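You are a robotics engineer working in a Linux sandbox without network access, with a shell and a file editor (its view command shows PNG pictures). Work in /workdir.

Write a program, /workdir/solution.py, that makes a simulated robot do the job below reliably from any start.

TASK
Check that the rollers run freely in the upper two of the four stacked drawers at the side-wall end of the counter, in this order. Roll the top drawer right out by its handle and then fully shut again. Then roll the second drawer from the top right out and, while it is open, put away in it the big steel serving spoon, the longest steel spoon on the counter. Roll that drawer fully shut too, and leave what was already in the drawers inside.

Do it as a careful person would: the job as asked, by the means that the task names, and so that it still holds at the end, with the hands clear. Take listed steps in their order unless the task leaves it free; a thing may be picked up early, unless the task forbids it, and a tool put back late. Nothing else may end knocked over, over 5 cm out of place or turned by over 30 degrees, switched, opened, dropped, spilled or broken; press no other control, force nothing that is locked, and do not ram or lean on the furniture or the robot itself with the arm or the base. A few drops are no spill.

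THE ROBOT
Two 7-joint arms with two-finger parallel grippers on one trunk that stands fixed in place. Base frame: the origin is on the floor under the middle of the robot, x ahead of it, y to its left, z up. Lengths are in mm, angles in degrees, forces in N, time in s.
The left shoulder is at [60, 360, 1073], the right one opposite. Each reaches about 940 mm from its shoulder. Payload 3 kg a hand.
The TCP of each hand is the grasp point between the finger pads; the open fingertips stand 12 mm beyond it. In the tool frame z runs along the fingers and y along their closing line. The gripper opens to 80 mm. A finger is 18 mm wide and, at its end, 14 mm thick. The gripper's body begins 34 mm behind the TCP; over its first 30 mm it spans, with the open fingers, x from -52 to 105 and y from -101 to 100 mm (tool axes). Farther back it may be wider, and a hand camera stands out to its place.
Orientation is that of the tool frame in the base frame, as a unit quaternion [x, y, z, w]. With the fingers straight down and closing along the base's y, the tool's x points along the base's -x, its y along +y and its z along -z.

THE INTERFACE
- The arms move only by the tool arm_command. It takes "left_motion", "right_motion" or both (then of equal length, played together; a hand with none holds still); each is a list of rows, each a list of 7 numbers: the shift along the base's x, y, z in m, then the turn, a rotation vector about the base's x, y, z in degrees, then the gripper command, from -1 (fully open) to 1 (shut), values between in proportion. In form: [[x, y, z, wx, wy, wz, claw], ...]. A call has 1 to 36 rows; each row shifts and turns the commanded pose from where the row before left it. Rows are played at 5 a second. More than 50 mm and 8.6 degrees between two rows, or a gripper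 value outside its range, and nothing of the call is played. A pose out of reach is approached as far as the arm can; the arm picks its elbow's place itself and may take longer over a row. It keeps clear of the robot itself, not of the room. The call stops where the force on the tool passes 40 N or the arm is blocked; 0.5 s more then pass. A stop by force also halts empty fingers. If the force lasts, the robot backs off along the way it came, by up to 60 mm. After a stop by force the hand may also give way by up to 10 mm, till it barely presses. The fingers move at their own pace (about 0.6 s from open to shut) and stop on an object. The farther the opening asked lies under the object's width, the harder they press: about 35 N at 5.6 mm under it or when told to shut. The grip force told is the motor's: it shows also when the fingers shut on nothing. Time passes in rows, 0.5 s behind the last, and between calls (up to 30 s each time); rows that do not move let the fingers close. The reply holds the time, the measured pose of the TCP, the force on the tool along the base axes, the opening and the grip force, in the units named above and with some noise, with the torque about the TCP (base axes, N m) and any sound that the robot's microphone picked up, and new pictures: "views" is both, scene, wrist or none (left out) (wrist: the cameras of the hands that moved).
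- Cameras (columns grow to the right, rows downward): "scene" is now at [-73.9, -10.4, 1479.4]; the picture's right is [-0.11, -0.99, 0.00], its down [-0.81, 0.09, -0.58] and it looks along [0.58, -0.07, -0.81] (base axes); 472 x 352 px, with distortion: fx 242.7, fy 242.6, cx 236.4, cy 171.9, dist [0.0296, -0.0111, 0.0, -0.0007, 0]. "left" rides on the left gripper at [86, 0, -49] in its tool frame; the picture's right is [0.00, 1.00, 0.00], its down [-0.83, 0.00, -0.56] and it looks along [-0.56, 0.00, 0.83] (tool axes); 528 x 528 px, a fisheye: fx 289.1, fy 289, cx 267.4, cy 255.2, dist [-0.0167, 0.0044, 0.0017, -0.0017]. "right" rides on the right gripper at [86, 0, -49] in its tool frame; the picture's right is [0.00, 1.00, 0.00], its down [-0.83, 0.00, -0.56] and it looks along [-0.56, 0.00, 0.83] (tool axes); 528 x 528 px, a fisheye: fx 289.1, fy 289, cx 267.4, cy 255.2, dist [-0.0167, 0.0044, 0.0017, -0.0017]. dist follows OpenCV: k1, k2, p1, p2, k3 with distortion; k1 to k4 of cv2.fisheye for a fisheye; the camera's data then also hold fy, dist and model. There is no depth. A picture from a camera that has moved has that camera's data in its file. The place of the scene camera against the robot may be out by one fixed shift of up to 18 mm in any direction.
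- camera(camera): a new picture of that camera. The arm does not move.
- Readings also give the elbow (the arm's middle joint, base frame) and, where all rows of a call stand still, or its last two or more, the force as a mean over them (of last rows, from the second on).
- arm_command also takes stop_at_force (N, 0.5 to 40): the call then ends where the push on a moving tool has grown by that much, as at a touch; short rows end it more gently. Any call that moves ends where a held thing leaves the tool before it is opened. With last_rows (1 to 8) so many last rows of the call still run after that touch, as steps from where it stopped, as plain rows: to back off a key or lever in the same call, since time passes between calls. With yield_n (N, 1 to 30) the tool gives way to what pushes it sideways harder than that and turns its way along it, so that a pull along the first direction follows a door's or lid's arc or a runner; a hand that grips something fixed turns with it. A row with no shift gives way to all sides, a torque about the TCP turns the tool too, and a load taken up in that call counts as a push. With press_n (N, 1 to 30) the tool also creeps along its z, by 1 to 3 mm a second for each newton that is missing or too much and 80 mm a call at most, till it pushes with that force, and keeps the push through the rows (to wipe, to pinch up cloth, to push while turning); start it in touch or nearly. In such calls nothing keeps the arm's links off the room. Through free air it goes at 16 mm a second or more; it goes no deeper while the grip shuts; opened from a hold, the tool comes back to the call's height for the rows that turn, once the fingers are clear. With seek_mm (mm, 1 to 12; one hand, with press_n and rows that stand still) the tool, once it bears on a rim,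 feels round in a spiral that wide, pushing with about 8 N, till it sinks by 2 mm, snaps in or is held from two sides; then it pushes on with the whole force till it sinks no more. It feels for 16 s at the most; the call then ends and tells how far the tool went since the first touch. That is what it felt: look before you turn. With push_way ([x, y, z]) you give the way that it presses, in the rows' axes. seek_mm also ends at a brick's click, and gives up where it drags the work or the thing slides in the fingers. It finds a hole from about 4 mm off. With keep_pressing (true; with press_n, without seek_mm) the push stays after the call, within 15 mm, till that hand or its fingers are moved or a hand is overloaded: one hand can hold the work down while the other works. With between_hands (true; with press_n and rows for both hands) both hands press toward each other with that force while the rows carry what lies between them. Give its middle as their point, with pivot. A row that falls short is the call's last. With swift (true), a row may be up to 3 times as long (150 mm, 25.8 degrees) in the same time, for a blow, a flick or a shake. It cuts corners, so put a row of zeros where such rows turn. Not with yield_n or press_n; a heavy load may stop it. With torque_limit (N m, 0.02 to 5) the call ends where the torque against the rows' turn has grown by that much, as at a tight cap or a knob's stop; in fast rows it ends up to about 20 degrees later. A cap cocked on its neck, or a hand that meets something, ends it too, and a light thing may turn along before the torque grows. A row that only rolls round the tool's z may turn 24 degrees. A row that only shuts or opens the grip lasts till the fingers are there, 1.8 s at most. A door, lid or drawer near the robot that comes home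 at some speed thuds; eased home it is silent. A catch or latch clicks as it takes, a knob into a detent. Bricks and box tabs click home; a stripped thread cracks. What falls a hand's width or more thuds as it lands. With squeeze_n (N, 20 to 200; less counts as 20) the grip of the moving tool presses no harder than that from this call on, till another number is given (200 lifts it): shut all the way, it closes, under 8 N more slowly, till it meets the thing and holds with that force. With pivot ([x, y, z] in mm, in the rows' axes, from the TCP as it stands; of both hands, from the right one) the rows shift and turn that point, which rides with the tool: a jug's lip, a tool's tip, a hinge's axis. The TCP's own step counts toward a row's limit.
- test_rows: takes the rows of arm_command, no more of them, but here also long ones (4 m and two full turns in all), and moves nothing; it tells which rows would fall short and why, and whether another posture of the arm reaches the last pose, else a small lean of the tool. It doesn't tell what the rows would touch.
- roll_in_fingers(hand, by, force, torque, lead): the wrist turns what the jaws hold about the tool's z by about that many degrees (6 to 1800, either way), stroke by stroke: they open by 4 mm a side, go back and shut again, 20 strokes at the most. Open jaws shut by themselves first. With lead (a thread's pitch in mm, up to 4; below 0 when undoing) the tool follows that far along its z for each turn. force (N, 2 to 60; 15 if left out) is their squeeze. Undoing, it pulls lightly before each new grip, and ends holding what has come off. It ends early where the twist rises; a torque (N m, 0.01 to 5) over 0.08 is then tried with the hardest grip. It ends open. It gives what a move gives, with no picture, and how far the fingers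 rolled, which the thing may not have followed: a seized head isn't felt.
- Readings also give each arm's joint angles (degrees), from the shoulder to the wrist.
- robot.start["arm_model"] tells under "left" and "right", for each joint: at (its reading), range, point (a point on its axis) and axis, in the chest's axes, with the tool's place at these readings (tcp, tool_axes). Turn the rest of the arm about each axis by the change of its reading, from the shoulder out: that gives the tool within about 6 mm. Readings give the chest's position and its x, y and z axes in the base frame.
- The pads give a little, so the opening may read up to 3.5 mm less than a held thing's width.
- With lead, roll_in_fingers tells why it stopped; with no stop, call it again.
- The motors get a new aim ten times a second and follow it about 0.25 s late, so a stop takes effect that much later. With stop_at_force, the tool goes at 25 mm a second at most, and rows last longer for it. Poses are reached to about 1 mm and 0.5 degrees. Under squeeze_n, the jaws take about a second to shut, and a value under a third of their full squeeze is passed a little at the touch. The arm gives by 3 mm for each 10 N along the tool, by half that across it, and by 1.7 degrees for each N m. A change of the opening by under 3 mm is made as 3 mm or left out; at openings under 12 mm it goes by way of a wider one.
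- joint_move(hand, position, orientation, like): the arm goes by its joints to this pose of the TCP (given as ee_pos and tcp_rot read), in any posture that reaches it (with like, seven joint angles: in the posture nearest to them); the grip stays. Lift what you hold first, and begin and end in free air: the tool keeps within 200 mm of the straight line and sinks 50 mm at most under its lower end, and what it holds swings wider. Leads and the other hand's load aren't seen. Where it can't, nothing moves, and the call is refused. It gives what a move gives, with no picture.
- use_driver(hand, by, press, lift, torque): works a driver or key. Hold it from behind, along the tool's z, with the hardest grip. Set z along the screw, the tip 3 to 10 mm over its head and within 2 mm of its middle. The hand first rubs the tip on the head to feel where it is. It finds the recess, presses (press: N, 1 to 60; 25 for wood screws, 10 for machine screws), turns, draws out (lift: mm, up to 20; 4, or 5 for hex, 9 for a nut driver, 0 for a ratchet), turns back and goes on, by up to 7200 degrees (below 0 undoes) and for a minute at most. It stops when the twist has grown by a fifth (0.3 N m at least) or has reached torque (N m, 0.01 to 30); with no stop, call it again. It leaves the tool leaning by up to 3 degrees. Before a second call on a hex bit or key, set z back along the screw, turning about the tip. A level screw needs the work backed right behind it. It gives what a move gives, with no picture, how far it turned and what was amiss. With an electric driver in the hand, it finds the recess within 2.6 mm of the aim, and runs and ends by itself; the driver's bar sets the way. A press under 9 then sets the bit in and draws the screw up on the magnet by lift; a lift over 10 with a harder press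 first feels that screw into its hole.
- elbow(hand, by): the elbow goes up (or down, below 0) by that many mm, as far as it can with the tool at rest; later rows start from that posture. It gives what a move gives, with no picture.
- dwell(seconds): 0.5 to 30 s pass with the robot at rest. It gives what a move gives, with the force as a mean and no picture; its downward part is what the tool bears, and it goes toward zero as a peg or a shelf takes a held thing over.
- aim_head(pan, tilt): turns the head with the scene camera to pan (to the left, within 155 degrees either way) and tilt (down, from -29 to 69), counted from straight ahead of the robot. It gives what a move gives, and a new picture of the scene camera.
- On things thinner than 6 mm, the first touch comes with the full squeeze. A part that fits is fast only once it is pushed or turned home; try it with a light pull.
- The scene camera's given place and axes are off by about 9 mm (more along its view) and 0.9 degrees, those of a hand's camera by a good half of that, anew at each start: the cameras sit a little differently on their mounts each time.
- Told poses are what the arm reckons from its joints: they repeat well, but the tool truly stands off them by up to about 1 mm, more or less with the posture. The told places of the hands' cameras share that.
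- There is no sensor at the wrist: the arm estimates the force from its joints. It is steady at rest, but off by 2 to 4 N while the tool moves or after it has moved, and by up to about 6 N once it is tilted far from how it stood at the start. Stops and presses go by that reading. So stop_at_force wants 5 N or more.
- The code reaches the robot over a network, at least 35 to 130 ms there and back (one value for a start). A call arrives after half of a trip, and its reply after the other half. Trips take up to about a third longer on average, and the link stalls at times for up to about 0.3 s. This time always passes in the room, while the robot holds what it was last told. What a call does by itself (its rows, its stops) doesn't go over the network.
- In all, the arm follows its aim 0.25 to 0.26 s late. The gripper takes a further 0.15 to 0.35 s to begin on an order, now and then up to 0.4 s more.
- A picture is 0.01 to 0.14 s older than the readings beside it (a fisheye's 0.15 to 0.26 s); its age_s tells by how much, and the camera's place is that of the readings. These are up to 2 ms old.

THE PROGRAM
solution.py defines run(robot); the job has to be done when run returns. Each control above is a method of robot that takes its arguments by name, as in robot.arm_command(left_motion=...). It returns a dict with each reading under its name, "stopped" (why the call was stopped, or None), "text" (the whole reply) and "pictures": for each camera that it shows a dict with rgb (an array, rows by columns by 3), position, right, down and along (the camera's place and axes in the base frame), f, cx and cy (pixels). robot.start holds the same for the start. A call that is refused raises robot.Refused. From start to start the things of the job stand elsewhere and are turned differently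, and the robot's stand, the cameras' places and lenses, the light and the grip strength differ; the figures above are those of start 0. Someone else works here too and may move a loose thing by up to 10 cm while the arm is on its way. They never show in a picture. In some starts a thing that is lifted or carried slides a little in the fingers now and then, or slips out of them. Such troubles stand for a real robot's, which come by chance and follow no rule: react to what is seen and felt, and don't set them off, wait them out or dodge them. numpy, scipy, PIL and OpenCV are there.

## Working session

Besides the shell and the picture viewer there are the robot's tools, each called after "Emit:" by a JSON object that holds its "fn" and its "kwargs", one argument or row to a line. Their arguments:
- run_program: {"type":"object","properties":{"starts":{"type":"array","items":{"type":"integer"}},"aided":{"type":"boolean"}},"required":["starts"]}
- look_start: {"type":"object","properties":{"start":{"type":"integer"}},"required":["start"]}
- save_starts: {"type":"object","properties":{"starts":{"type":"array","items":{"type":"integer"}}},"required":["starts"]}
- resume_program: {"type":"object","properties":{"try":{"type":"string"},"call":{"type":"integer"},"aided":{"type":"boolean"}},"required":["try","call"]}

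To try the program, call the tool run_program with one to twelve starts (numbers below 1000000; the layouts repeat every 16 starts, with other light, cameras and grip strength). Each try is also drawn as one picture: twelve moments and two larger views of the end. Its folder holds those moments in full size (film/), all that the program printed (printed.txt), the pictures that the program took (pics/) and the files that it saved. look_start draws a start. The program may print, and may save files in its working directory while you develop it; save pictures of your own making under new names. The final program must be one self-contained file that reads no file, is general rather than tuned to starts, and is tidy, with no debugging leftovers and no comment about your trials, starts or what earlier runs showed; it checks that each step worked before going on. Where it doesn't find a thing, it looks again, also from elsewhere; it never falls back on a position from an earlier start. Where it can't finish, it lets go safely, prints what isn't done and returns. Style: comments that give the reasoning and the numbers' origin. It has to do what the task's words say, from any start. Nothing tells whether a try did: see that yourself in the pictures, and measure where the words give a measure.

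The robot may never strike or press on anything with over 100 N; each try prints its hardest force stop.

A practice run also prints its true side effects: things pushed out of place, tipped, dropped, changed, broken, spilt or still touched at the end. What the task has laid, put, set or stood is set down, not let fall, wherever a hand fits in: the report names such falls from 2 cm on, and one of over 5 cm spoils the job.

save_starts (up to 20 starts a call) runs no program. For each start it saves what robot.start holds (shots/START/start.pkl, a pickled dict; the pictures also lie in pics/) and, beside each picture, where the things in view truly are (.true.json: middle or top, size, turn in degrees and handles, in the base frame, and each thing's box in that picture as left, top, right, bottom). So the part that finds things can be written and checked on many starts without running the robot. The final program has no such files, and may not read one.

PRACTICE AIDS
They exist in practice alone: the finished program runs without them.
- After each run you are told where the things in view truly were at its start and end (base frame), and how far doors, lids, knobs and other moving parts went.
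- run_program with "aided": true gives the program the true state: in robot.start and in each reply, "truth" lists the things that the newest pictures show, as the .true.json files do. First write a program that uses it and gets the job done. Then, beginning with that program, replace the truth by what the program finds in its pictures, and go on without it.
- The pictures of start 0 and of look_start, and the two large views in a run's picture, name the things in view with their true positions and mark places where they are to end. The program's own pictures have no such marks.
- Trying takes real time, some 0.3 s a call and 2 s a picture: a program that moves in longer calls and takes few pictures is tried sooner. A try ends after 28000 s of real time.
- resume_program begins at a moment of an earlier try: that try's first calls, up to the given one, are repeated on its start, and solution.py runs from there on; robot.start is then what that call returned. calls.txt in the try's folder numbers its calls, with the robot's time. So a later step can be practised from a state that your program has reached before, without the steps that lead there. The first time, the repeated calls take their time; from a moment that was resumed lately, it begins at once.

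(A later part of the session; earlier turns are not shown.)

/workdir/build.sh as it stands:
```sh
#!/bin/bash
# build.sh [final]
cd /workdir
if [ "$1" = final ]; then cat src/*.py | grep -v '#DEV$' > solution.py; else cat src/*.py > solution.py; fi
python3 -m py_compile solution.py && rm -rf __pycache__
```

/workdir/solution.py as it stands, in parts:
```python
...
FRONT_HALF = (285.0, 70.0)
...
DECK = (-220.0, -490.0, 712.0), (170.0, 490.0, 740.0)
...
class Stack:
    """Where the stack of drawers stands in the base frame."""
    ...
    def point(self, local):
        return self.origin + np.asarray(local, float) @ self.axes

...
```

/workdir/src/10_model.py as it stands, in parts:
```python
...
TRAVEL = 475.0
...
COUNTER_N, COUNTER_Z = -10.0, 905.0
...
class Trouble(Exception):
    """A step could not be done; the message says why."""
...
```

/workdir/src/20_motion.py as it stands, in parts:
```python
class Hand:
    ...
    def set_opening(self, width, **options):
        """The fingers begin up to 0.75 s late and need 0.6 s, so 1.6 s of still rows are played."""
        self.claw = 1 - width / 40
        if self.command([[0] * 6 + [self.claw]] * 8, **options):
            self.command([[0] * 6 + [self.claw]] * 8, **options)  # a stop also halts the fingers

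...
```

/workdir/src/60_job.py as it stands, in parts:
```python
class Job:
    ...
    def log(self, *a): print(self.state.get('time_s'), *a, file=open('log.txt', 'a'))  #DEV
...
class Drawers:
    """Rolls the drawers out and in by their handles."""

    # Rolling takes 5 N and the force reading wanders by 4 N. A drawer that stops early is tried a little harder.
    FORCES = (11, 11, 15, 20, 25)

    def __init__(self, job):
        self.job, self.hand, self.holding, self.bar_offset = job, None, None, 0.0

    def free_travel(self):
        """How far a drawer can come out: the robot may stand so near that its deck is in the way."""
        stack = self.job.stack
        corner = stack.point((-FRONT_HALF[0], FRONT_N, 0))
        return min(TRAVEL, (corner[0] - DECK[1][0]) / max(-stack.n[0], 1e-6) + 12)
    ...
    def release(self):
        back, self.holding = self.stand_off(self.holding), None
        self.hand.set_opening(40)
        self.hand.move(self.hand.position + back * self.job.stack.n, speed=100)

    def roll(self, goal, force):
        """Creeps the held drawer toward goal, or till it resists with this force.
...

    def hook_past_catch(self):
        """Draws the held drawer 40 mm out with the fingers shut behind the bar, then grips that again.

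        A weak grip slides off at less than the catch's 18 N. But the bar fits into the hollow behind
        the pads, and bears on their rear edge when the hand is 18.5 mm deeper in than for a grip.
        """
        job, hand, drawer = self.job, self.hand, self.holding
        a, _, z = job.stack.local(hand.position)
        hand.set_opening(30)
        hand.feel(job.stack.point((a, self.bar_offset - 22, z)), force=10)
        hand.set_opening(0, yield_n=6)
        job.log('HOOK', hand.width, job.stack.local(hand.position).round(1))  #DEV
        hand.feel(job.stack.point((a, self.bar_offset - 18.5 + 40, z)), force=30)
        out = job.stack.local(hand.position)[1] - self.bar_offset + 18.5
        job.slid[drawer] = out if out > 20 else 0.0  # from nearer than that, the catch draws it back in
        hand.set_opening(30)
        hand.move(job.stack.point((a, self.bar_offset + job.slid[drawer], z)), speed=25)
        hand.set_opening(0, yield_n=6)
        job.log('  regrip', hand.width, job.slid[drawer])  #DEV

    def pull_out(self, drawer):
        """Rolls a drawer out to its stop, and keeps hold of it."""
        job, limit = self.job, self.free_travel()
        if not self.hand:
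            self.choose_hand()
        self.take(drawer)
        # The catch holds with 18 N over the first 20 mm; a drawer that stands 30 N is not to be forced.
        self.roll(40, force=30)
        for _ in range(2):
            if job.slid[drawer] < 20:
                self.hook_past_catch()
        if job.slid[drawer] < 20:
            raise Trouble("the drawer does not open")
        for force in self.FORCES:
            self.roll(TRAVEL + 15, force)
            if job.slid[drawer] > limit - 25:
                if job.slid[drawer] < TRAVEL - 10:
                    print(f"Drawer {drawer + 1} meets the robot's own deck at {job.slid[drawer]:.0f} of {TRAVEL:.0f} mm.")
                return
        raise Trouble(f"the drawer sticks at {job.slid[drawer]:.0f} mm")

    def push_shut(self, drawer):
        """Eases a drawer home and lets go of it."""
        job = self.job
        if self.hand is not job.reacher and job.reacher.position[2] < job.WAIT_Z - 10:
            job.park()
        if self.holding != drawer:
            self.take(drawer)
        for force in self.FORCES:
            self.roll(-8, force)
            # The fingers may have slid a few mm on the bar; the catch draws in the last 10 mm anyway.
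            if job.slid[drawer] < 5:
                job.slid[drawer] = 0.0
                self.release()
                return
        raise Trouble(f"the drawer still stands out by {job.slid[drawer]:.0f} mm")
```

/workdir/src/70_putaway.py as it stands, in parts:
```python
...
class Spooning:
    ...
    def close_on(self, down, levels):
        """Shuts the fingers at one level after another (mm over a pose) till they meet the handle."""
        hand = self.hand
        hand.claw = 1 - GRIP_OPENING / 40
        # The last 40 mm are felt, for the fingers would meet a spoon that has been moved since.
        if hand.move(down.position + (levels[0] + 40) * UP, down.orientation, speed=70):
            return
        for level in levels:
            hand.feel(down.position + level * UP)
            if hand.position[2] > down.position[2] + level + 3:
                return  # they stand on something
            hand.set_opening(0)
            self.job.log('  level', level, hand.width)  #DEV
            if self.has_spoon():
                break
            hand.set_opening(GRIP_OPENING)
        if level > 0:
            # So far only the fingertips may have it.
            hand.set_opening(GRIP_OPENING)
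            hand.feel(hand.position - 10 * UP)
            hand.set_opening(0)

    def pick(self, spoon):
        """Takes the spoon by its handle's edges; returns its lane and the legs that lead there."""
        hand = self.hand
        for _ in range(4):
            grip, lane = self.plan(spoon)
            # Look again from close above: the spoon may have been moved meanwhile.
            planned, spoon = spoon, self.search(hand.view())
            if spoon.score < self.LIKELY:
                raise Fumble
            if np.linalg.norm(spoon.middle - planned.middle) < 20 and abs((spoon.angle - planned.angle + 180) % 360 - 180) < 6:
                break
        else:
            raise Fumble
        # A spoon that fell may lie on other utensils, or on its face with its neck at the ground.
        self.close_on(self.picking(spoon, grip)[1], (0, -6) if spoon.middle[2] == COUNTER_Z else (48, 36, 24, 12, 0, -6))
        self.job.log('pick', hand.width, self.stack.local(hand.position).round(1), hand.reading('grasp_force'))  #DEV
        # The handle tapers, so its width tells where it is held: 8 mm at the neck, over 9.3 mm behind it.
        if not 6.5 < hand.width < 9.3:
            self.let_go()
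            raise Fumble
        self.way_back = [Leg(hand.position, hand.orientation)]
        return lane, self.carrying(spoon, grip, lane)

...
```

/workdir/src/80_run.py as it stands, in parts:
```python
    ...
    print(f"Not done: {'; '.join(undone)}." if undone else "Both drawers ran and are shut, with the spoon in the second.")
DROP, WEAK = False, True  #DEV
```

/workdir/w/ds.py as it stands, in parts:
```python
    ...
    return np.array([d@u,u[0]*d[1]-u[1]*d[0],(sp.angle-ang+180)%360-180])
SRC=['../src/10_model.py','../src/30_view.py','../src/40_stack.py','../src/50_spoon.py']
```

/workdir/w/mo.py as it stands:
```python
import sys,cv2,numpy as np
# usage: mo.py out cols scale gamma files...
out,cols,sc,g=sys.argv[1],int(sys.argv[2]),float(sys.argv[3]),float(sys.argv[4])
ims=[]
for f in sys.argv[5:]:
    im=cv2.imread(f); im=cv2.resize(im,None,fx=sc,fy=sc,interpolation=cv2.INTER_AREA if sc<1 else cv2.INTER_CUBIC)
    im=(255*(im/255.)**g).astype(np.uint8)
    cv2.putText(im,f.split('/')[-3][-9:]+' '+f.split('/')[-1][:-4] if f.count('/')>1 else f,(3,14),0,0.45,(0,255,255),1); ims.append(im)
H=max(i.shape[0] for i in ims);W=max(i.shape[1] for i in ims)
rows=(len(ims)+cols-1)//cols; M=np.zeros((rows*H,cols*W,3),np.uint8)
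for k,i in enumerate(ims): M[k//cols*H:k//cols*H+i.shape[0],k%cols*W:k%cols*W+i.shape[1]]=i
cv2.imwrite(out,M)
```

```bash
cd /workdir && sed -i 's/^DROP, WEAK = False, True/DROP, WEAK = False, False/' src/80_run.py && ./build.sh; cut -c1-170 runs/026_start5/log.txt | grep -v "plan \|fit " | tail -52; ls runs/026_start5/pics | tail -15
```

```text
83.8 roll -8 11 1.7 11.5 [ 3.  1. -1.] click
96.8 at the handle [ 45.  72. 654.] [ 12.  79.  20.  76. 148.  50. -94.]
97.9     true spoon [-143. -140.  916.] 73 tilt 0 [905.0, 927.0]
107.2 grip 11.5 [ 45.1   2.9 654.6] 19.4
109.5 roll 40 30 38.3 11.5 [ 2. -3.  1.] None
129.0   stop left [ 53.  478.3 654.5] 11.5 stopped in row 17 (left hand): the force on the tool changed by as much as was asked; the commanded pose now l None
129.0 roll 490.0 11 475.0 11.5 [2. 0. 0.] None
135.9 at look into the drawer [-29. 214. 901.] [ 21.  26.  16. 110. -10.  45.  87.]
136.9     true spoon [-144. -140.  916.] 73 tilt 0 [905.0, 927.0]
140.5 at look into the drawer [ -1. 214. 880.] [ 12.  35.  28. 103. -22.  48.  24.]
141.6     true spoon [-144. -140.  916.] 73 tilt 0 [905.0, 927.0]
141.6 lanes 0.0:25/90/0 0.1:130/90/0 0.7:130/-90/0 0.9:35/-90/0 1.3:25/90/5 1.3:130/90/5 1.5:25/90/-6 1.6:130/90/-6 1.6:-100/90/5 2.0:130/-90/5 2.2:35/-90/5 2.2:130/-90/-
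146.3 at look for the spoon [-150. -129. 1129.] [-6. 20. 13. 83. -4. 77. 50.]
147.4     true spoon [-144. -140.  916.] 73 tilt 0 [905.0, 927.0]
147.4 search [-143. -137.  905.] 72.5 0.54
157.2 at the spoon [-136. -114. 1071.] [-3. 21. 11. 90. -4. 69. 70.]
157.2 choice Grip(side=1, pitch=0, roll=0, yaw=0) 0.0:25/90/0
158.3     true spoon [-144. -140.  916.] 73 tilt 0 [905.0, 927.0]
158.3 search [-143. -137.  905.] 72.5 0.56
169.2   level 0 7.8
169.2 pick 7.8 [-135.3 -113.4  921.1] 30.6
170.2 leg [-136. -114.  955.] [-0.7 -0.2 -1.1] 7.8
171.3 leg [-135.  -75.  957.] [ 0.4 -0.5  0.8] 7.8
172.8   stop right [-86.5  25.8 957.1] 0.0 stopped in row 6 (right hand): the held thing left the tool; the commanded pose is now the measured one thud
172.8 leg [-87.  26. 957.] [  90.8 -243.     1.1] 0.0
172.8 SLIP [-87.  26. 957.] thud
182.8 at look for the spoon [-150. -130. 1131.] [-5. 20. 11. 82. -4. 78. 50.]
183.9     true spoon [-174.   16.  665.] 27 tilt 24 [601.0, 729.0]
183.9 search [-495. -288.  905.] 196.5 0.3
189.9 at look for the spoon [-200. -130. 1130.] [-13.  13.  16.  93.  -4.  74. -22.]
190.9     true spoon [-174.   16.  665.] 27 tilt 24 [601.0, 728.0]
190.9 search [  31. -372.  905.] 339.5 0.25
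199.0 at look for the spoon [-30. 214. 900.] [ 18.  27.  20. 110. -12.  45.  88.]
200.1     true spoon [-174.   16.  665.] 27 tilt 24 [601.0, 728.0]
200.1 search [ 84. 236. 617.] 85.0 0.31
205.4 at look for the spoon [  0. 214. 880.] [ 11.  36.  29. 102. -22.  48.  24.]
206.6     true spoon [-174.   16.  665.] 27 tilt 24 [601.0, 728.0]
206.6 search [ 82. 241. 617.] 85.5 0.29
215.6 at look for the spoon [ 20. 212. 880.] [ -12.   58.   63.   94.  -57.   65. -189.]
216.6     true spoon [-174.   16.  665.] 27 tilt 24 [601.0, 728.0]
216.6 search [-152.   87.  617.] 272.5 0.33
216.6 no way (0, -110, 1130) -20
216.6 no way (-350, -130, 1130) 0
228.8 at look for the spoon [-151. -240. 1130.] [-16.  45.  27.  46. -19.  92.  -2.]
229.9     true spoon [-174.   16.  665.] 27 tilt 24 [601.0, 728.0]
229.9 search [  37. -363.  905.] 333.0 0.34
236.6 at look for the spoon [-550. -130. 1130.] [-49. -19.  16. 129.   5.  69.   8.]
237.6     true spoon [-174.   16.  665.] 27 tilt 24 [601.0, 728.0]
237.6 search [-607. -289.  905.] 11.5 0.26
TROUBLE the spoon is nowhere to be seen
261.1   stop left [ 45.8   3.  654.4] 11.5 stopped in row 24 (left hand): the force on the tool changed by as much as was asked; the commanded pose now l click
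261.1 roll -8 11 0.1 11.5 [ 3. -2. -0.] click
080_right.png
095_right.json
095_right.png
100_right.json
100_right.png
105_right.json
105_right.png
109_right.json
109_right.png
114_right.json
114_right.png
119_right.json
119_right.png
124_right.json
124_right.png
```

```bash
cd /workdir && for s in 0 9 7 13 3 10 14; do echo == $s; grep -h "HOOK\|regrip\|roll \|grip \|locate\|MISS\|SLIP\|TROUBLE\|passed\|40 N" runs/026_start$s/log.txt | grep -v "Grip(" | cut -c1-130; done
```

```text
== 0
41.5 grip 11.4 [ 44.7   3.5 796.5] 21.0
43.3 roll 40 30 19.6 0.0 [-2.  3. -4.] None
54.3 locate 19.586837314668294 0.0
77.0 grip 11.4 [ 45.8   2.3 796.8] 20.4
84.6 HOOK 0.0 [ 46.1 -19.6 796.4]
94.5   regrip 11.4 38.29897698512566
113.3 roll 490.0 11 448.4 11.4 [-1.  3. -2.] None
133.6 roll -8 11 -0.3 11.4 [-1.  4. -3.] click
157.9 grip 11.4 [ 46.3   2.6 653.5] 20.5
160.4 roll 40 30 38.0 11.4 [-3. -2. -2.] None
179.1 roll 490.0 11 449.2 11.4 [-3.  3. -3.] None
267.0 roll -8 11 0.8 11.4 [-3.  4. -3.] click
== 9
41.3 grip 11.5 [ 45.5   3.  796.4] 18.2
43.7 roll 40 30 37.9 11.3 [ -2. -11.   2.] None
58.0 roll 490.0 11 355.7 11.3 [-1. -4.  2.] None
73.4 roll -8 11 7.8 11.3 [  1. -10.   1.] click
74.5 roll -8 11 7.1 11.3 [-0. -5.  2.] None
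75.6 roll -8 15 5.9 11.3 [ 0. -7.  2.] None
76.9 roll -8 20 2.8 11.5 [ 0. -8.  2.] None
99.0 grip 11.3 [ 45.2   1.5 653.3] 19.3
101.5 roll 40 30 38.2 11.3 [-1. -7.  1.] None
115.8 roll 490.0 11 349.7 11.5 [-3. -0.  3.] None
205.5 roll -8 11 2.3 11.5 [ 0. -6.  1.] click
== 7
45.8 grip 11.4 [5.000e-01 3.000e+00 7.975e+02] 17.7
47.9 roll 40 30 26.4 0.0 [ 1.  3. -0.] None
60.5 locate 26.407411288010525 -1.0
81.5 grip 11.4 [3.000e-01 1.200e+00 7.973e+02] 16.8
89.1 HOOK 0.0 [ 6.000e-01 -1.990e+01  7.974e+02]
98.9   regrip 11.2 37.006686742431995
104.5 roll 490.0 11 157.3 11.2 [3. 7. 1.] None
110.2 roll 490.0 11 273.4 11.2 [1. 7. 0.] None
120.1 roll 490.0 15 475.0 11.4 [ 8. -3.  0.] None
128.2 roll -8 11 309.0 11.2 [0. 3. 0.] None
133.9 roll -8 11 190.4 11.2 [-1. -1.  2.] None
143.1 roll -8 15 4.1 11.2 [ 2.  1. -0.] None
166.4 grip 11.1 [-44.8   2.3 654.9] 17.0
168.8 roll 40 30 35.1 11.1 [ 3. -5.  5.] None
188.6 roll 490.0 11 475.0 10.9 [-1.  5.  3.] None
242.1   stop right [-152.8 -103.9  917.9] 17.0 stopped in row 1 (right hand): the force on the tool passed its limit at 40 N (the 
328.2 grip 11.7 [-45.8 476.3 655.1] 17.9
331.9 roll -8 11 407.3 11.6 [-1. -4.  2.] None
337.1 roll -8 11 305.9 11.6 [-1. -3.  1.] None
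350.8 roll -8 15 -0.4 11.6 [-6. 13.  1.] click
== 13
40.5 grip 11.4 [ 46.1   3.2 796.9] 21.2
42.9 roll 40 30 38.5 11.4 [ 2. -5. -6.] None
61.4 roll 490.0 11 448.1 11.4 [ 2.  0. -4.] None
81.7 roll -8 11 -0.3 11.4 [ 1.  0. -4.] click
104.3 grip 11.4 [ 46.3   2.4 654.4] 18.7
106.6 roll 40 30 37.3 11.4 [ 1. -5. -4.] None
125.2 roll 490.0 11 448.7 11.4 [ 1. -2. -5.] None
216.0 roll -8 11 -0.5 11.4 [ 2. -3. -5.] click
== 3
44.3 grip 11.2 [2.000e-01 3.000e+00 7.974e+02] 18.8
46.7 roll 40 30 37.8 11.4 [-3. -5. -0.] None
66.8 roll 490.0 11 475.0 11.2 [-3.  2.  0.] None
88.1 roll -8 11 6.2 11.4 [-3.  1. -2.] click
89.0 roll -8 11 6.1 11.2 [-1.  0. -2.] None
90.0 roll -8 15 5.2 11.4 [ 1. -2. -2.] None
91.3   stop left [2.000e-01 6.300e+00 7.977e+02] 11.2 stopped in row 3 (left hand): the force on the tool passed its limit at 40 N
91.3 roll -8 20 3.3 11.2 [ 0.  1. -1.] None
114.7 grip 10.9 [-44.8   2.8 654.5] 18.4
117.1 roll 40 30 38.5 10.9 [-1. -7.  1.] None
137.0 roll 490.0 11 475.0 10.9 [-3.  2.  1.] None
212.9 roll -8 11 379.4 10.9 [-1. -4. -1.] None
218.6 roll -8 11 264.3 10.9 [-1. -2. -1.] None
230.8 roll -8 15 1.9 10.9 [-3.  2. -0.] click
== 10
44.4 grip 11.3 [4.000e-01 3.200e+00 7.965e+02] 17.2
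45.8   stop left [3.000e-01 4.500e+00 7.964e+02] 11.3 stopped in row 4 (left hand): the force on the tool passed its limit at 40 N
45.8 roll 40 30 1.3 11.3 [ 0. -5.  0.] None
53.9 HOOK 0.0 [ 6.000e-01 -1.810e+01  7.966e+02]
63.5   regrip 11.5 38.37482954733865
83.4 roll 490.0 11 475.0 11.5 [ 3. -2.  1.] None
104.3 roll -8 11 2.6 11.5 [ 1. -3. -1.] click
127.6 grip 10.8 [-45.    3.2 653.9] 18.8
130.0 roll 40 30 39.3 10.8 [ 1. -7.  0.] None
149.9 roll 490.0 11 475.0 10.8 [-0. -1.  0.] None
225.3 roll -8 11 363.7 10.8 [ 2. -7.  1.] None
232.7 roll -8 11 204.8 10.8 [ 1. -6. -1.] None
242.4 roll -8 15 1.5 10.8 [ 3. -7.  0.] click
== 14
40.6 grip 11.3 [-3.000e-01  3.400e+00  7.971e+02] 17.5
42.5   stop left [ -1.6  10.2 797.1] 11.3 stopped in row 5 (left hand): the force on the tool passed its limit at 40 N (the readin
42.5 roll 40 30 6.8 11.3 [ 1. -5. -1.] None
50.0 HOOK 0.0 [ -1.6 -19.  796.8]
59.8   regrip 11.3 39.16358024255141
79.7 roll 490.0 11 475.0 11.3 [0. 1. 0.] None
100.8 roll -8 11 5.2 11.3 [-0. -2. -2.] click
101.7 roll -8 11 4.7 11.3 [ 0. -3. -1.] None
124.6 grip 10.9 [-44.7   1.1 654. ] 16.9
127.0 roll 40 30 39.2 11.0 [-0. -6. -0.] None
147.1 roll 490.0 11 475.0 10.9 [-1.  3.  1.] None
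239.7 roll -8 11 6.2 10.9 [ 1. -6. -3.] click
240.9 roll -8 11 3.6 10.9 [ 0. -2. -0.] None
```

```bash
cd /workdir && cut -c1-200 runs/026_start7/log.txt | grep -v "plan \|fit " | sed -n '/look for the spoon/,$p' | head -50; echo; grep -l "SLIP" runs/*/log.txt | wc -l; ls -d runs/*/ | wc -l; for f in runs/*/log.txt; do if ! grep -q "PRACTICE DROP" $f; then awk -v f=$f '/ pick /{t=$1; n++} /SLIP/{printf "%s pick#%d +%.1fs %s\n", f, n, $1-t, $0}' $f; fi; done; echo; for f in runs/*/log.txt; do if grep -q " pick " $f && ! grep -q "PRACTICE DROP" $f; then echo x; fi; done | wc -l
```

```text
211.7 at look for the spoon [-150. -131. 1130.] [-60. -11.  18. 122.   4.  69.  46.]
212.7     true spoon [-176.  -91.  916.] -27 tilt 0 [905.0, 927.0]
212.7 search [-179.  -90.  905.] 333.0 0.61
225.1 at the spoon [-157. -101. 1070.] [-51. -12.  12. 132.   3.  60. -15.]
225.1 choice Grip(side=-1, pitch=0, roll=0, yaw=0) 0.0:25/90/0
226.2     true spoon [-176.  -91.  916.] -27 tilt 0 [905.0, 927.0]
226.2 search [-174.  -93.  905.] 333.0 0.63
237.0   level 0 0.0
242.1   stop right [-152.8 -103.9  917.9] 17.0 stopped in row 1 (right hand): the force on the tool passed its limit at 40 N (the readings are from after the None
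244.8   level -6 0.0
247.4 pick 32.0 [-152.4 -104.2  917.9] 0.0
257.3 at look for the spoon [-150. -129. 1130.] [-53. -11.  12. 122.   2.  69.  46.]
258.4     true spoon [-259. -124.  916.] -39 tilt 14 [898.0, 935.0]
258.4 search [-261. -122.  905.] 322.0 0.52
269.5 at the spoon [-242. -137. 1072.] [-52. -18.   3. 138.   1.  60. -13.]
269.5 choice Grip(side=-1, pitch=0, roll=0, yaw=0) 0.0:25/90/0
270.6     true spoon [-259. -124.  916.] -39 tilt 14 [898.0, 935.0]
270.6 search [-257. -126.  905.] 321.5 0.58
282.1   level 0 7.8
282.1 pick 7.8 [-238.6 -141.2  921.8] 23.0
283.0 leg [-239. -141.  956.] [-0.1 -0.3 -0.1] 7.8
284.2 leg [-239. -101.  956.] [0.1 0.4 0.1] 7.8
289.9 leg [ 26. 260. 956.] [ 1.1 -0.2 -0.1] 7.8
292.9 leg [ 25. 260. 711.] [0.1 0.4 0.4] 7.8
297.0   stop right [ 25.2 260.3 633.1] 7.8 stopped in row 17 (right hand): the force on the tool changed by as much as was asked; the commanded pose now  None
297.0 leg [ 25. 260. 633.] [0.2 0.3 0.1] 7.8
305.8     true spoon [ 26. 234. 627.] 89 tilt 0 [617.0, 638.0]
305.8 lies [ 27. 232. 617.] 90.0 0.63
319.7 at the handle [-46. 523. 654.] [ 57.  81.  -8.  64. -45.  94.  63.]
328.2 grip 11.7 [-45.8 476.3 655.1] 17.9
331.9   stop right [-46.8 408.6 655.1] 11.6 stopped in row 16 (right hand): the force on the tool changed by as much as was asked; the commanded pose now  None
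331.9 roll -8 11 407.3 11.6 [-1. -4.  2.] None
337.1   stop right [-47.9 307.2 654.9] 11.6 stopped in row 23 (right hand): the force on the tool changed by as much as was asked; the commanded pose now  None
337.1 roll -8 11 305.9 11.6 [-1. -3.  1.] None
350.8 roll -8 15 -0.4 11.6 [-6. 13.  1.] click

13
85
runs/014_start13/log.txt pick#1 +1.3s 118.8 SLIP [-145. -180.  958.] None
runs/014_start27/log.txt pick#2 +1.2s 183.7 SLIP [-115. -184.  956.] None
runs/014_start27/log.txt pick#3 +3.6s 218.6 SLIP [-89. -77. 956.] None
runs/025_start40/log.txt pick#1 +2.4s 209.3 SLIP [-90. -89. 959.] None
runs/026_start5/log.txt pick#1 +3.6s 172.8 SLIP [-87.  26. 957.] thud

45
```

```bash
cd /workdir && ls runs/026_start5/pics/*.png | tr '\n' ' '; python3 w/mo.py w/o.png 3 0.9 0.7 runs/026_start5/pics/{100,105,109}_right.png
```

```text
runs/026_start5/pics/000_left.png runs/026_start5/pics/000_right.png runs/026_start5/pics/000_scene.png runs/026_start5/pics/005_right.png runs/026_start5/pics/010_right.png runs/026_start5/pics/021_left.png runs/026_start5/pics/048_left.png runs/026_start5/pics/065_right.png runs/026_start5/pics/070_right.png runs/026_start5/pics/075_right.png runs/026_start5/pics/080_right.png runs/026_start5/pics/095_right.png runs/026_start5/pics/100_right.png runs/026_start5/pics/105_right.png runs/026_start5/pics/109_right.png runs/026_start5/pics/114_right.png runs/026_start5/pics/119_right.png runs/026_start5/pics/124_right.png 
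```

View /workdir/w/o.png

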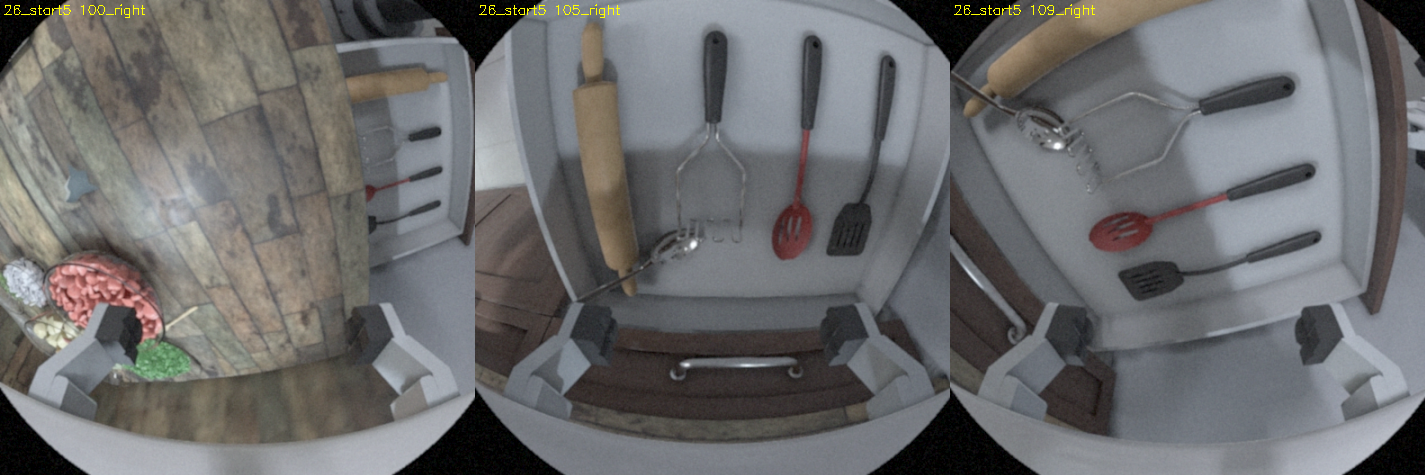

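```bash
cd /workdir && cat > w/ft.py <<'E'
import json,glob,sys,numpy as np
sys.path.insert(0,'/workdir')
import solution as S
from collections import defaultdict
D=defaultdict(list)
for f in glob.glob('runs/*/views.txt'):
    st=int(f.split('start')[1].split('/')[0])
    rows=[json.loads(l) for l in open(f)]
    rows=[r for r in rows if r['stack']]
    if len(rows)<4: continue
    s=S.Stack(*rows[3]['stack'])
    c=s.point((-S.FRONT_HALF[0],S.FRONT_N,0))
    D[st%16].append(round((c[0]-S.DECK[1][0])/max(-s.n[0],1e-6)+12))
for k in sorted(D): print(k,sorted(D[k]))
E
python3 w/ft.py; rm -rf __pycache__
```

```text
0 [452, 453, 453, 453]
1 [646, 648, 649, 651]
2 [451, 454]
3 [646, 648, 648, 649, 653]
4 [549, 551, 551]
5 [548, 548, 550, 552]
6 [599, 599, 603]
7 [9041, 16124, 16363, 16722, 19582, 26020, 147432]
8 [649, 650, 651, 652]
9 [351, 351, 352, 352, 352, 353]
10 [646, 647, 648, 649, 651]
11 [646, 651, 651]
12 [452, 452]
13 [451, 451, 452]
14 [649, 651, 652]
15 [450, 453]
```

```bash
cd /workdir && cp -r src w/src_bak2 && python3 - <<'E'
p='src/60_job.py'; s=open(p).read()
s=s.replace('''    # Rolling takes 5 N and the force reading wanders by 4 N. A drawer that stops early is tried a little harder.
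    FORCES = (11, 11, 15, 20, 25)
''','''    LIGHT = 11  # N at which a stroke stops: rolling takes 5 N, and the force reading wanders by 4 N
''')
s=s.replace('''    def hook_past_catch(self):''','''    def roll_on(self, goal, near):
        """Rolls on after each stop till the drawer is this near to goal (mm); harder only where it hardly gains."""
        drawer, force = self.holding, self.LIGHT
        for _ in range(12):
            before = self.job.slid[drawer]
            # Aimed 12 mm beyond, the stroke ends at the drawer's own stop and not at a reckoned one.
            self.roll(goal + (12 if goal else -12), force)
            force += 5 * (abs(self.job.slid[drawer] - before) < 20)
            if abs(self.job.slid[drawer] - goal) < near or force > 26:
                return

    def hook_past_catch(self):''')
a=s.index('''        for force in self.FORCES:
            self.roll(TRAVEL + 15, force)''')
b=s.index('''    def push_shut''')
s=s[:a]+'''        self.roll_on(limit, near=12)
        if job.slid[drawer] < limit - 30:
            raise Trouble(f"the drawer sticks at {job.slid[drawer]:.0f} mm")
        if limit < TRAVEL:
            print(f"Drawer {drawer + 1} meets the robot's own deck at about {job.slid[drawer]:.0f} of {TRAVEL:.0f} mm.")

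'''+s[b:]
a=s.index('''        for force in self.FORCES:
            self.roll(-8, force)''')
s=s[:a]+'''        # The fingers may have slid up to 8 mm on the bar, and the catch draws in the last 10 mm.
        self.roll_on(0, near=12)
        if job.slid[drawer] >= 12:
            raise Trouble(f"the drawer still stands out by {job.slid[drawer]:.0f} mm")
        self.roll(-12, self.LIGHT)  # the catch's pull stops the hand, too; this eases the drawer home against it
        job.slid[drawer] = 0.0
        self.release()
'''
open(p,'w').write(s)
p='src/70_putaway.py'; s=open(p).read()
s=s.replace('''            hand.set_opening(0)
            self.job.log('  level\'''','''            # Under the usual level the fingertips are at the ground, so the hand is let give way.
            hand.set_opening(0, **({"yield_n": 6} if level < 0 else {}))
            self.job.log('  level\'''')
s=s.replace("(0, -6) if spoon.middle[2] == COUNTER_Z else (48, 36, 24, 12, 0, -6))","(0, -4) if spoon.middle[2] == COUNTER_Z else (48, 36, 24, 12, 0, -4))")
open(p,'w').write(s)
E
sed -n '/def roll(/,$p' src/60_job.py
```

```text
    def roll(self, goal, force):
        """Creeps the held drawer toward goal, or till it resists with this force.

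        The hand gives way sideways, so that it follows the runners and does not fight them.
        """
        job, hand, drawer = self.job, self.hand, self.holding
        hand.feel(hand.position + (goal - job.slid[drawer]) * job.stack.n, force=force, yield_n=8)
        job.slid[drawer] = min(job.stack.local(hand.position)[1] - self.bar_offset, TRAVEL)
        job.log('roll', goal, force, round(job.slid[drawer], 1), hand.width, (hand.reading('contact_force') @ job.stack.axes.T).round(), job.state.get('heard'))  #DEV
        if not self.has_bar():
            self.release()
            self.locate(drawer)
            self.take(drawer)

    def roll_on(self, goal, near):
        """Rolls on after each stop till the drawer is this near to goal (mm); harder only where it hardly gains."""
        drawer, force = self.holding, self.LIGHT
        for _ in range(12):
            before = self.job.slid[drawer]
            # Aimed 12 mm beyond, the stroke ends at the drawer's own stop and not at a reckoned one.
            self.roll(goal + (12 if goal else -12), force)
            force += 5 * (abs(self.job.slid[drawer] - before) < 20)
            if abs(self.job.slid[drawer] - goal) < near or force > 26:
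                return

    def hook_past_catch(self):
        """Draws the held drawer 40 mm out with the fingers shut behind the bar, then grips that again.

        A weak grip slides off at less than the catch's 18 N. But the bar fits into the hollow behind
        the pads, and bears on their rear edge when the hand is 18.5 mm deeper in than for a grip.
        """
        job, hand, drawer = self.job, self.hand, self.holding
        a, _, z = job.stack.local(hand.position)
        hand.set_opening(30)
        hand.feel(job.stack.point((a, self.bar_offset - 22, z)), force=10)
        hand.set_opening(0, yield_n=6)
        job.log('HOOK', hand.width, job.stack.local(hand.position).round(1))  #DEV
        hand.feel(job.stack.point((a, self.bar_offset - 18.5 + 40, z)), force=30)
        out = job.stack.local(hand.position)[1] - self.bar_offset + 18.5
        job.slid[drawer] = out if out > 20 else 0.0  # from nearer than that, the catch draws it back in
        hand.set_opening(30)
        hand.move(job.stack.point((a, self.bar_offset + job.slid[drawer], z)), speed=25)
        hand.set_opening(0, yield_n=6)
        job.log('  regrip', hand.width, job.slid[drawer])  #DEV

    def pull_out(self, drawer):
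        """Rolls a drawer out to its stop, and keeps hold of it."""
        job, limit = self.job, self.free_travel()
        if not self.hand:
            self.choose_hand()
        self.take(drawer)
        # The catch holds with 18 N over the first 20 mm; a drawer that stands 30 N is not to be forced.
        self.roll(40, force=30)
        for _ in range(2):
            if job.slid[drawer] < 20:
                self.hook_past_catch()
        if job.slid[drawer] < 20:
            raise Trouble("the drawer does not open")
        self.roll_on(limit, near=12)
        if job.slid[drawer] < limit - 30:
            raise Trouble(f"the drawer sticks at {job.slid[drawer]:.0f} mm")
        if limit < TRAVEL:
            print(f"Drawer {drawer + 1} meets the robot's own deck at about {job.slid[drawer]:.0f} of {TRAVEL:.0f} mm.")

    def push_shut(self, drawer):
        """Eases a drawer home and lets go of it."""
        job = self.job
        if self.hand is not job.reacher and job.reacher.position[2] < job.WAIT_Z - 10:
            job.park()
        if self.holding != drawer:
            self.take(drawer)
        # The fingers may have slid up to 8 mm on the bar, and the catch draws in the last 10 mm.
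        self.roll_on(0, near=12)
        if job.slid[drawer] >= 12:
            raise Trouble(f"the drawer still stands out by {job.slid[drawer]:.0f} mm")
        self.roll(-12, self.LIGHT)  # the catch's pull stops the hand, too; this eases the drawer home against it
        job.slid[drawer] = 0.0
        self.release()
```

```bash
cd /workdir && python3 - <<'E'
p='src/60_job.py'; s=open(p).read()
a=s.index('    def roll_on'); b=s.index('    def hook_past_catch')
s=s[:a]+'''    def roll_to_end(self, end):
        """Rolls on after each stop, harder only where the drawer hardly gains; returns the mm it falls short."""
        drawer, way, force = self.holding, 1 if end else -1, self.LIGHT
        for _ in range(12):
            before = self.job.slid[drawer]
            # Aimed beyond the end, the stroke ends at the drawer's own stop and not at a reckoned one.
            self.roll(end + way * self.NEAR, force)
            short = way * (end - self.job.slid[drawer])
            force += 5 * (abs(self.job.slid[drawer] - before) < 20)
            if short < self.NEAR or force > 30:
                break
        return short

'''+s[b:]
s=s.replace('''        self.roll_on(limit, near=12)
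        if job.slid[drawer] < limit - 30:
''','''        if self.roll_to_end(limit) > 2 * self.NEAR:
''')
s=s.replace('''        # The fingers may have slid up to 8 mm on the bar, and the catch draws in the last 10 mm.
        self.roll_on(0, near=12)
        if job.slid[drawer] >= 12:
''','''        if self.roll_to_end(0) >= self.NEAR:
''')
s=s.replace("self.roll(-12, self.LIGHT)  # the catch's pull stops the hand, too; this eases the drawer home against it",
"self.roll(-self.NEAR, self.LIGHT)  # the catch's pull stops the hand too, just before the drawer is home")
s=s.replace('''the force reading wanders by 4 N
''','''the force reading wanders by 4 N
    NEAR = 12  # mm within which an end counts as reached: the fingers may slide 8 mm on the bar
''')
open(p,'w').write(s)
p='src/10_model.py'; s=open(p).read()
s='''"""Rolls the upper two drawers of the stack out and shut, and lays the serving spoon in the second.

The stack is found by its four handles, the spoon by its outline and a free lane in the drawer
by its bare floor, all in the robot's own pictures. The corner is tight, so each move is first
rehearsed on a model of the arms and the furniture; whatever may touch something is done slowly
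and stops at a light force. One hand works the drawers, and the right one takes the spoon.
Lengths are in mm and forces in N; angles are in degrees, but joints and headings in radians.
"""
'''+s
open(p,'w').write(s)
E
./build.sh && grep -n "FORCES" solution.py; python3 -m pyflakes solution.py 2>&1 | head
```

```text
python3.13: No module named pyflakes
```

Emit:
{"fn": "run_program", "kwargs": {
  "starts": [48,49,50,51,52,53,54,55]
}}

```text
start 48: the program ran to its end; ended at 257 s after 99 calls; force stops 0; side effects: none; picture: runs/027_start48/film.png
truly, at the start (base frame, mm): top drawer middle [841.0, -222.0, 779.0], slid to 0.0 (shut 0.0, open 475.0); second drawer middle [841.0, -222.0, 635.0], slid to 0.0 (shut 0.0, open 475.0); serving spoon middle [688.0, -243.0, 916.0], turned 62.0 degrees; carrot dish middle [914.0, -381.0, 937.0], turned -135.0 degrees; small wooden spoon middle [941.0, -260.0, 909.0], turned -22.0 degrees
truly, at the end (base frame, mm): top drawer middle [841.0, -222.0, 779.0], slid to 0.1 (shut 0.0, open 475.0); second drawer middle [841.0, -222.0, 635.0], slid to 0.0 (shut 0.0, open 475.0); carrot dish middle [914.0, -381.0, 937.0], turned -135.0 degrees; third drawer middle [841.0, -222.0, 491.0], slid to 0.0 (shut 0.0, open 475.0); small wooden spoon middle [941.0, -260.0, 909.0], turned -22.0 degrees
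truly, parts that move: top drawer slides from 0 (shut) to 475 (open) mm: 0 at the start, 0 to 448.2 on the way, 0.1 at the end; second drawer slides from 0 (shut) to 475 (open) mm: 0 at the start, 0 to 448.3 on the way, 0 at the end; third drawer slides from 0 (shut) to 475 (open) mm: 0 at the start, 0 to 0 on the way, 0 at the end
Drawer 1 meets the robot's own deck at about 448 of 475 mm.
Drawer 2 meets the robot's own deck at about 449 of 475 mm.
Both drawers ran and are shut, with the spoon in the second.

start 49: the program ran to its end; ended at 231 s after 78 calls; force stops 0; side effects: none; picture: runs/027_start49/film.png
truly, at the start (base frame, mm): top drawer middle [983.0, -151.0, 779.0], slid to 0.0 (shut 0.0, open 475.0); second drawer middle [983.0, -151.0, 635.0], slid to 0.0 (shut 0.0, open 475.0); serving spoon middle [736.0, -107.0, 916.0], turned 50.0 degrees
truly, at the end (base frame, mm): top drawer middle [982.0, -151.0, 779.0], slid to 0.2 (shut 0.0, open 475.0); second drawer middle [983.0, -151.0, 635.0], slid to 0.0 (shut 0.0, open 475.0); serving spoon middle [906.0, -220.0, 627.0], turned 135.0 degrees; third drawer middle [983.0, -151.0, 491.0], slid to 0.0 (shut 0.0, open 475.0); carrot dish middle [1056.0, -310.0, 937.0], turned -135.0 degrees; kitchen scale tare button middle [628.0, -613.0, 924.0], slid to -0.0 (shut 0.0, open 2.0); small wooden spoon middle [1083.0, -189.0, 909.0], turned -22.0 degrees; kitchen scale middle [728.0, -629.0, 914.0], turned -132.0 degrees
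truly, parts that move: top drawer slides from 0 (shut) to 475 (open) mm: 0 at the start, 0 to 475 on the way, 0.2 at the end; second drawer slides from 0 (shut) to 475 (open) mm: 0 at the start, 0 to 475 on the way, 0 at the end; third drawer slides from 0 (shut) to 475 (open) mm: 0 at the start, 0 to 0 on the way, 0 at the end; kitchen scale tare button slides from 0 (shut) to 2 (open) mm: -0 at the start, -0 to -0 on the way, -0 at the end
Both drawers ran and are shut, with the spoon in the second.

start 50: the program ran to its end; ended at 217 s after 78 calls; force stops 0; side effects: none; picture: runs/027_start50/film.png
truly, at the start (base frame, mm): top drawer middle [841.0, -292.0, 779.0], slid to 0.0 (shut 0.0, open 475.0); second drawer middle [841.0, -292.0, 635.0], slid to 0.0 (shut 0.0, open 475.0); serving spoon middle [782.0, -293.0, 916.0], turned -122.0 degrees
truly, at the end (base frame, mm): top drawer middle [841.0, -292.0, 779.0], slid to 0.0 (shut 0.0, open 475.0); second drawer middle [841.0, -292.0, 635.0], slid to 0.0 (shut 0.0, open 475.0); carrot dish middle [914.0, -452.0, 937.0], turned -135.0 degrees; third drawer middle [841.0, -292.0, 491.0], slid to 0.0 (shut 0.0, open 475.0); small wooden spoon middle [941.0, -330.0, 909.0], turned -22.0 degrees
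truly, parts that move: top drawer slides from 0 (shut) to 475 (open) mm: 0 at the start, 0 to 448.3 on the way, 0 at the end; second drawer slides from 0 (shut) to 475 (open) mm: 0 at the start, 0 to 448.3 on the way, 0 at the end; third drawer slides from 0 (shut) to 475 (open) mm: 0 at the start, 0 to 0 on the way, 0 at the end
Drawer 1 meets the robot's own deck at about 449 of 475 mm.
Drawer 2 meets the robot's own deck at about 448 of 475 mm.
Both drawers ran and are shut, with the spoon in the second.

start 51: the program ran to its end; ended at 215 s after 78 calls; force stops 0; side effects: none; picture: runs/027_start51/film.png
truly, at the start (base frame, mm): top drawer middle [983.0, -151.0, 779.0], slid to 0.0 (shut 0.0, open 475.0); second drawer middle [983.0, -151.0, 635.0], slid to 0.0 (shut 0.0, open 475.0); serving spoon middle [788.0, -202.0, 916.0], turned 169.0 degrees
truly, at the end (base frame, mm): top drawer middle [983.0, -151.0, 779.0], slid to 0.1 (shut 0.0, open 475.0); second drawer middle [983.0, -151.0, 635.0], slid to -0.0 (shut 0.0, open 475.0); third drawer middle [983.0, -151.0, 491.0], slid to 0.0 (shut 0.0, open 475.0); carrot dish middle [1056.0, -310.0, 937.0], turned -135.0 degrees; kitchen scale tare button middle [628.0, -613.0, 924.0], slid to -0.0 (shut 0.0, open 2.0); small wooden spoon middle [1083.0, -189.0, 909.0], turned -22.0 degrees; kitchen scale middle [728.0, -629.0, 914.0], turned -132.0 degrees
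truly, parts that move: top drawer slides from 0 (shut) to 475 (open) mm: 0 at the start, 0 to 474.8 on the way, 0.1 at the end; second drawer slides from 0 (shut) to 475 (open) mm: 0 at the start, 0 to 475 on the way, -0 at the end; third drawer slides from 0 (shut) to 475 (open) mm: 0 at the start, 0 to 0 on the way, 0 at the end; kitchen scale tare button slides from 0 (shut) to 2 (open) mm: -0 at the start, -0 to -0 on the way, -0 at the end
Both drawers ran and are shut, with the spoon in the second.

start 52: the program ran to its end; ended at 282 s after 103 calls; force stops 0; side effects: none; picture: runs/027_start52/film.png
truly, at the start (base frame, mm): top drawer middle [912.0, -222.0, 779.0], slid to 0.0 (shut 0.0, open 475.0); second drawer middle [912.0, -222.0, 635.0], slid to 0.0 (shut 0.0, open 475.0); serving spoon middle [734.0, -257.0, 916.0], turned 11.0 degrees
truly, at the end (base frame, mm): top drawer middle [912.0, -222.0, 779.0], slid to 0.0 (shut 0.0, open 475.0); second drawer middle [912.0, -222.0, 635.0], slid to 0.0 (shut 0.0, open 475.0); carrot dish middle [985.0, -381.0, 937.0], turned -135.0 degrees; third drawer middle [912.0, -222.0, 491.0], slid to 0.0 (shut 0.0, open 475.0); small wooden spoon middle [1012.0, -260.0, 909.0], turned -22.0 degrees
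truly, parts that move: top drawer slides from 0 (shut) to 475 (open) mm: 0 at the start, 0 to 474.9 on the way, 0 at the end; second drawer slides from 0 (shut) to 475 (open) mm: 0 at the start, 0 to 475 on the way, 0 at the end; third drawer slides from 0 (shut) to 475 (open) mm: 0 at the start, 0 to 0 on the way, 0 at the end
Both drawers ran and are shut, with the spoon in the second.

start 53: the program ran to its end; ended at 245 s after 93 calls; force stops 0; side effects: none; picture: runs/027_start53/film.png
truly, at the start (base frame, mm): top drawer middle [912.0, -292.0, 779.0], slid to 0.0 (shut 0.0, open 475.0); second drawer middle [912.0, -292.0, 635.0], slid to 0.0 (shut 0.0, open 475.0); serving spoon middle [737.0, -317.0, 916.0], turned 119.0 degrees
truly, at the end (base frame, mm): top drawer middle [912.0, -292.0, 779.0], slid to 0.2 (shut 0.0, open 475.0); second drawer middle [912.0, -292.0, 635.0], slid to -0.0 (shut 0.0, open 475.0); carrot dish middle [985.0, -452.0, 937.0], turned -135.0 degrees; third drawer middle [912.0, -292.0, 491.0], slid to 0.0 (shut 0.0, open 475.0); small wooden spoon middle [1012.0, -330.0, 909.0], turned -22.0 degrees
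truly, parts that move: top drawer slides from 0 (shut) to 475 (open) mm: 0 at the start, 0 to 475 on the way, 0.2 at the end; second drawer slides from 0 (shut) to 475 (open) mm: 0 at the start, 0 to 475 on the way, -0 at the end; third drawer slides from 0 (shut) to 475 (open) mm: 0 at the start, 0 to 0 on the way, 0 at the end
Both drawers ran and are shut, with the spoon in the second.

start 54: the program ran to its end; ended at 272 s after 96 calls; force stops 0; side effects: none; picture: runs/027_start54/film.png
truly, at the start (base frame, mm): top drawer middle [947.0, -186.0, 779.0], slid to 0.0 (shut 0.0, open 475.0); second drawer middle [947.0, -186.0, 635.0], slid to 0.0 (shut 0.0, open 475.0); serving spoon middle [764.0, -248.0, 916.0], turned 40.0 degrees
truly, at the end (base frame, mm): top drawer middle [947.0, -186.0, 779.0], slid to 0.0 (shut 0.0, open 475.0); second drawer middle [947.0, -186.0, 635.0], slid to 0.0 (shut 0.0, open 475.0); carrot dish middle [1020.0, -346.0, 937.0], turned -135.0 degrees; third drawer middle [947.0, -186.0, 491.0], slid to 0.0 (shut 0.0, open 475.0); small wooden spoon middle [1047.0, -224.0, 909.0], turned -22.0 degrees
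truly, parts that move: top drawer slides from 0 (shut) to 475 (open) mm: 0 at the start, 0 to 474.9 on the way, 0 at the end; second drawer slides from 0 (shut) to 475 (open) mm: 0 at the start, 0 to 475 on the way, 0 at the end; third drawer slides from 0 (shut) to 475 (open) mm: 0 at the start, 0 to 0 on the way, 0 at the end
Both drawers ran and are shut, with the spoon in the second.

start 55: the program ran to its end; ended at 459 s after 196 calls; force stops 0; side effects: none; picture: runs/027_start55/film.png
truly, at the start (base frame, mm): top drawer middle [588.0, -802.0, 779.0], slid to 0.0 (shut 0.0, open 475.0); second drawer middle [588.0, -802.0, 635.0], slid to 0.0 (shut 0.0, open 475.0); serving spoon middle [411.0, -648.0, 916.0], turned -26.0 degrees
truly, at the end (base frame, mm): top drawer middle [588.0, -802.0, 779.0], slid to 0.0 (shut 0.0, open 475.0); second drawer middle [588.0, -802.0, 635.0], slid to -0.0 (shut 0.0, open 475.0); serving spoon middle [629.0, -786.0, 628.0], turned -83.0 degrees; third drawer middle [588.0, -802.0, 491.0], slid to 0.0 (shut 0.0, open 475.0)
truly, parts that move: top drawer slides from 0 (shut) to 475 (open) mm: 0 at the start, 0 to 474.9 on the way, 0 at the end; second drawer slides from 0 (shut) to 475 (open) mm: 0 at the start, 0 to 475 on the way, -0 at the end; third drawer slides from 0 (shut) to 475 (open) mm: 0 at the start, 0 to 0 on the way, 0 at the end
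Both drawers ran and are shut, with the spoon in the second.
```

```bash
cd /workdir; cat > w/ev.sh <<'E'
#!/bin/bash
# ev.sh run : notable events
for d in runs/$1_start*; do echo "== $d"; grep -h "HOOK\|locate\|MISS\|SLIP\|TROUBLE\|40 N\| pick \|lies\|choice\|no way\|width ch\|thud\|level -" $d/log.txt | cut -c1-120; grep " search " $d/log.txt | awk '{printf "%s ", $NF}'; echo; done
E
chmod +x w/ev.sh; w/ev.sh 027
```

```text
== runs/027_start48
148.2 choice Grip(side=-1, pitch=0, roll=0, yaw=0) 0.1:20/90/0
159.7 pick 7.9 [ -95.8 -146.6  921.3] 26.8
161.6 width changed 1.7
162.7 SLIP [ -95. -106.  956.] None
187.7 choice Grip(side=-1, pitch=0, roll=0, yaw=0) 0.1:20/90/0
198.0 pick 8.9 [-118.2 -103.2  921.2] 27.1
219.8 lies [ 28. 224. 617.] 78.0 0.35
227.1 lies [ 30. 224. 617.] 78.0 0.41
0.51 0.52 0.49 0.52 
== runs/027_start49
161.9 choice Grip(side=-1, pitch=0, roll=0, yaw=0) 1.6:-100/90/5
173.7 pick 8.1 [-115.9  -39.2  920.8] 24.1
196.5 lies [-102.  232.  617.] 90.0 0.62
0.63 0.57 
== runs/027_start50
150.8 choice Grip(side=1, pitch=0, roll=16, yaw=0) 0.9:30/-90/0
162.4 pick 7.2 [ -62.4 -212.8  926.6] 39.3
184.4 lies [ 26. 211. 617.] -90.0 0.49
0.57 0.68 
== runs/027_start51
151.1 choice Grip(side=1, pitch=0, roll=0, yaw=0) 1.5:-95/90/5
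162.3 pick 7.9 [-187.  -121.4  921.5] 24.6
184.1 lies [-97. 232. 617.] 90.0 0.66
0.6 0.58 
== runs/027_start52
155.4 choice Grip(side=-1, pitch=0, roll=0, yaw=0) 0.1:20/90/0
166.8 pick 7.4 [-130.3 -161.6  930.4] 32.9
167.8 width changed 2.3
216.2 choice Grip(side=-1, pitch=0, roll=0, yaw=0) 1.2:30/-90/0
228.3 pick 7.7 [-180.6 -124.1  920.5] 32.9
250.6 lies [ 28. 234. 617.] -92.0 0.43
0.59 0.58 0.54 0.46 
== runs/027_start53
149.3 choice Grip(side=1, pitch=0, roll=0, yaw=0) 0.1:25/90/0
159.8 pick 8.1 [-134.5 -118.8  921.3] 28.8
161.0 SLIP [-135. -118.  956.] None
180.7 choice Grip(side=1, pitch=0, roll=0, yaw=0) 0.1:25/90/0
191.1 pick 8.1 [-134.2 -123.4  921.8] 29.2
212.9 lies [ 27. 236. 617.] 90.0 0.66
0.58 0.64 0.6 0.66 
== runs/027_start54
152.7 choice Grip(side=-1, pitch=0, roll=0, yaw=0) 1.5:-100/90/5
169.8   level -4 0.0
172.6 pick 32.0 [-146.6 -163.1  917.3] 0.0
207.2 choice Grip(side=1, pitch=10, roll=-16, yaw=0) 4.8:-110/-90/5
217.8 pick 7.8 [-138.8 -246.8  929.2] 37.7
239.9 lies [-108.  238.  617.] -90.0 0.57
0.59 0.61 0.6 0.65 
== runs/027_start55
161.4 choice Grip(side=-1, pitch=0, roll=0, yaw=0) 0.3:25/90/0
172.6 pick 7.7 [-153.1 -105.4  920.7] 41.5
176.4   stop right [-95.   41.8 956.7] 0.0 stopped in row 8 (right hand): the held thing left the tool; the commanded po
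176.4 SLIP [-95.  42. 957.] thud
221.3 choice Grip(side=-1, pitch=0, roll=0, yaw=0) 2.6:35/-90/0
246.8 pick 31.9 [-93.8 147.  657.6] 0.0
290.5 choice Grip(side=-1, pitch=0, roll=0, yaw=0) 2.6:35/-90/0
316.1 pick 31.9 [-100.2  142.   657.4] 0.1
360.7 choice Grip(side=-1, pitch=0, roll=0, yaw=0) 2.6:35/-90/0
395.9 pick 7.7 [-105.6  146.2  637.8] 41.9
400.8 width changed 2.4
413.7 lies [ 43. 242. 617.] -84.0 0.51
0.61 0.59 0.32 0.28 0.42 0.49 0.45 0.32 0.33 0.43 0.48 0.43 0.32 0.31 0.45 0.51 0.49 
```

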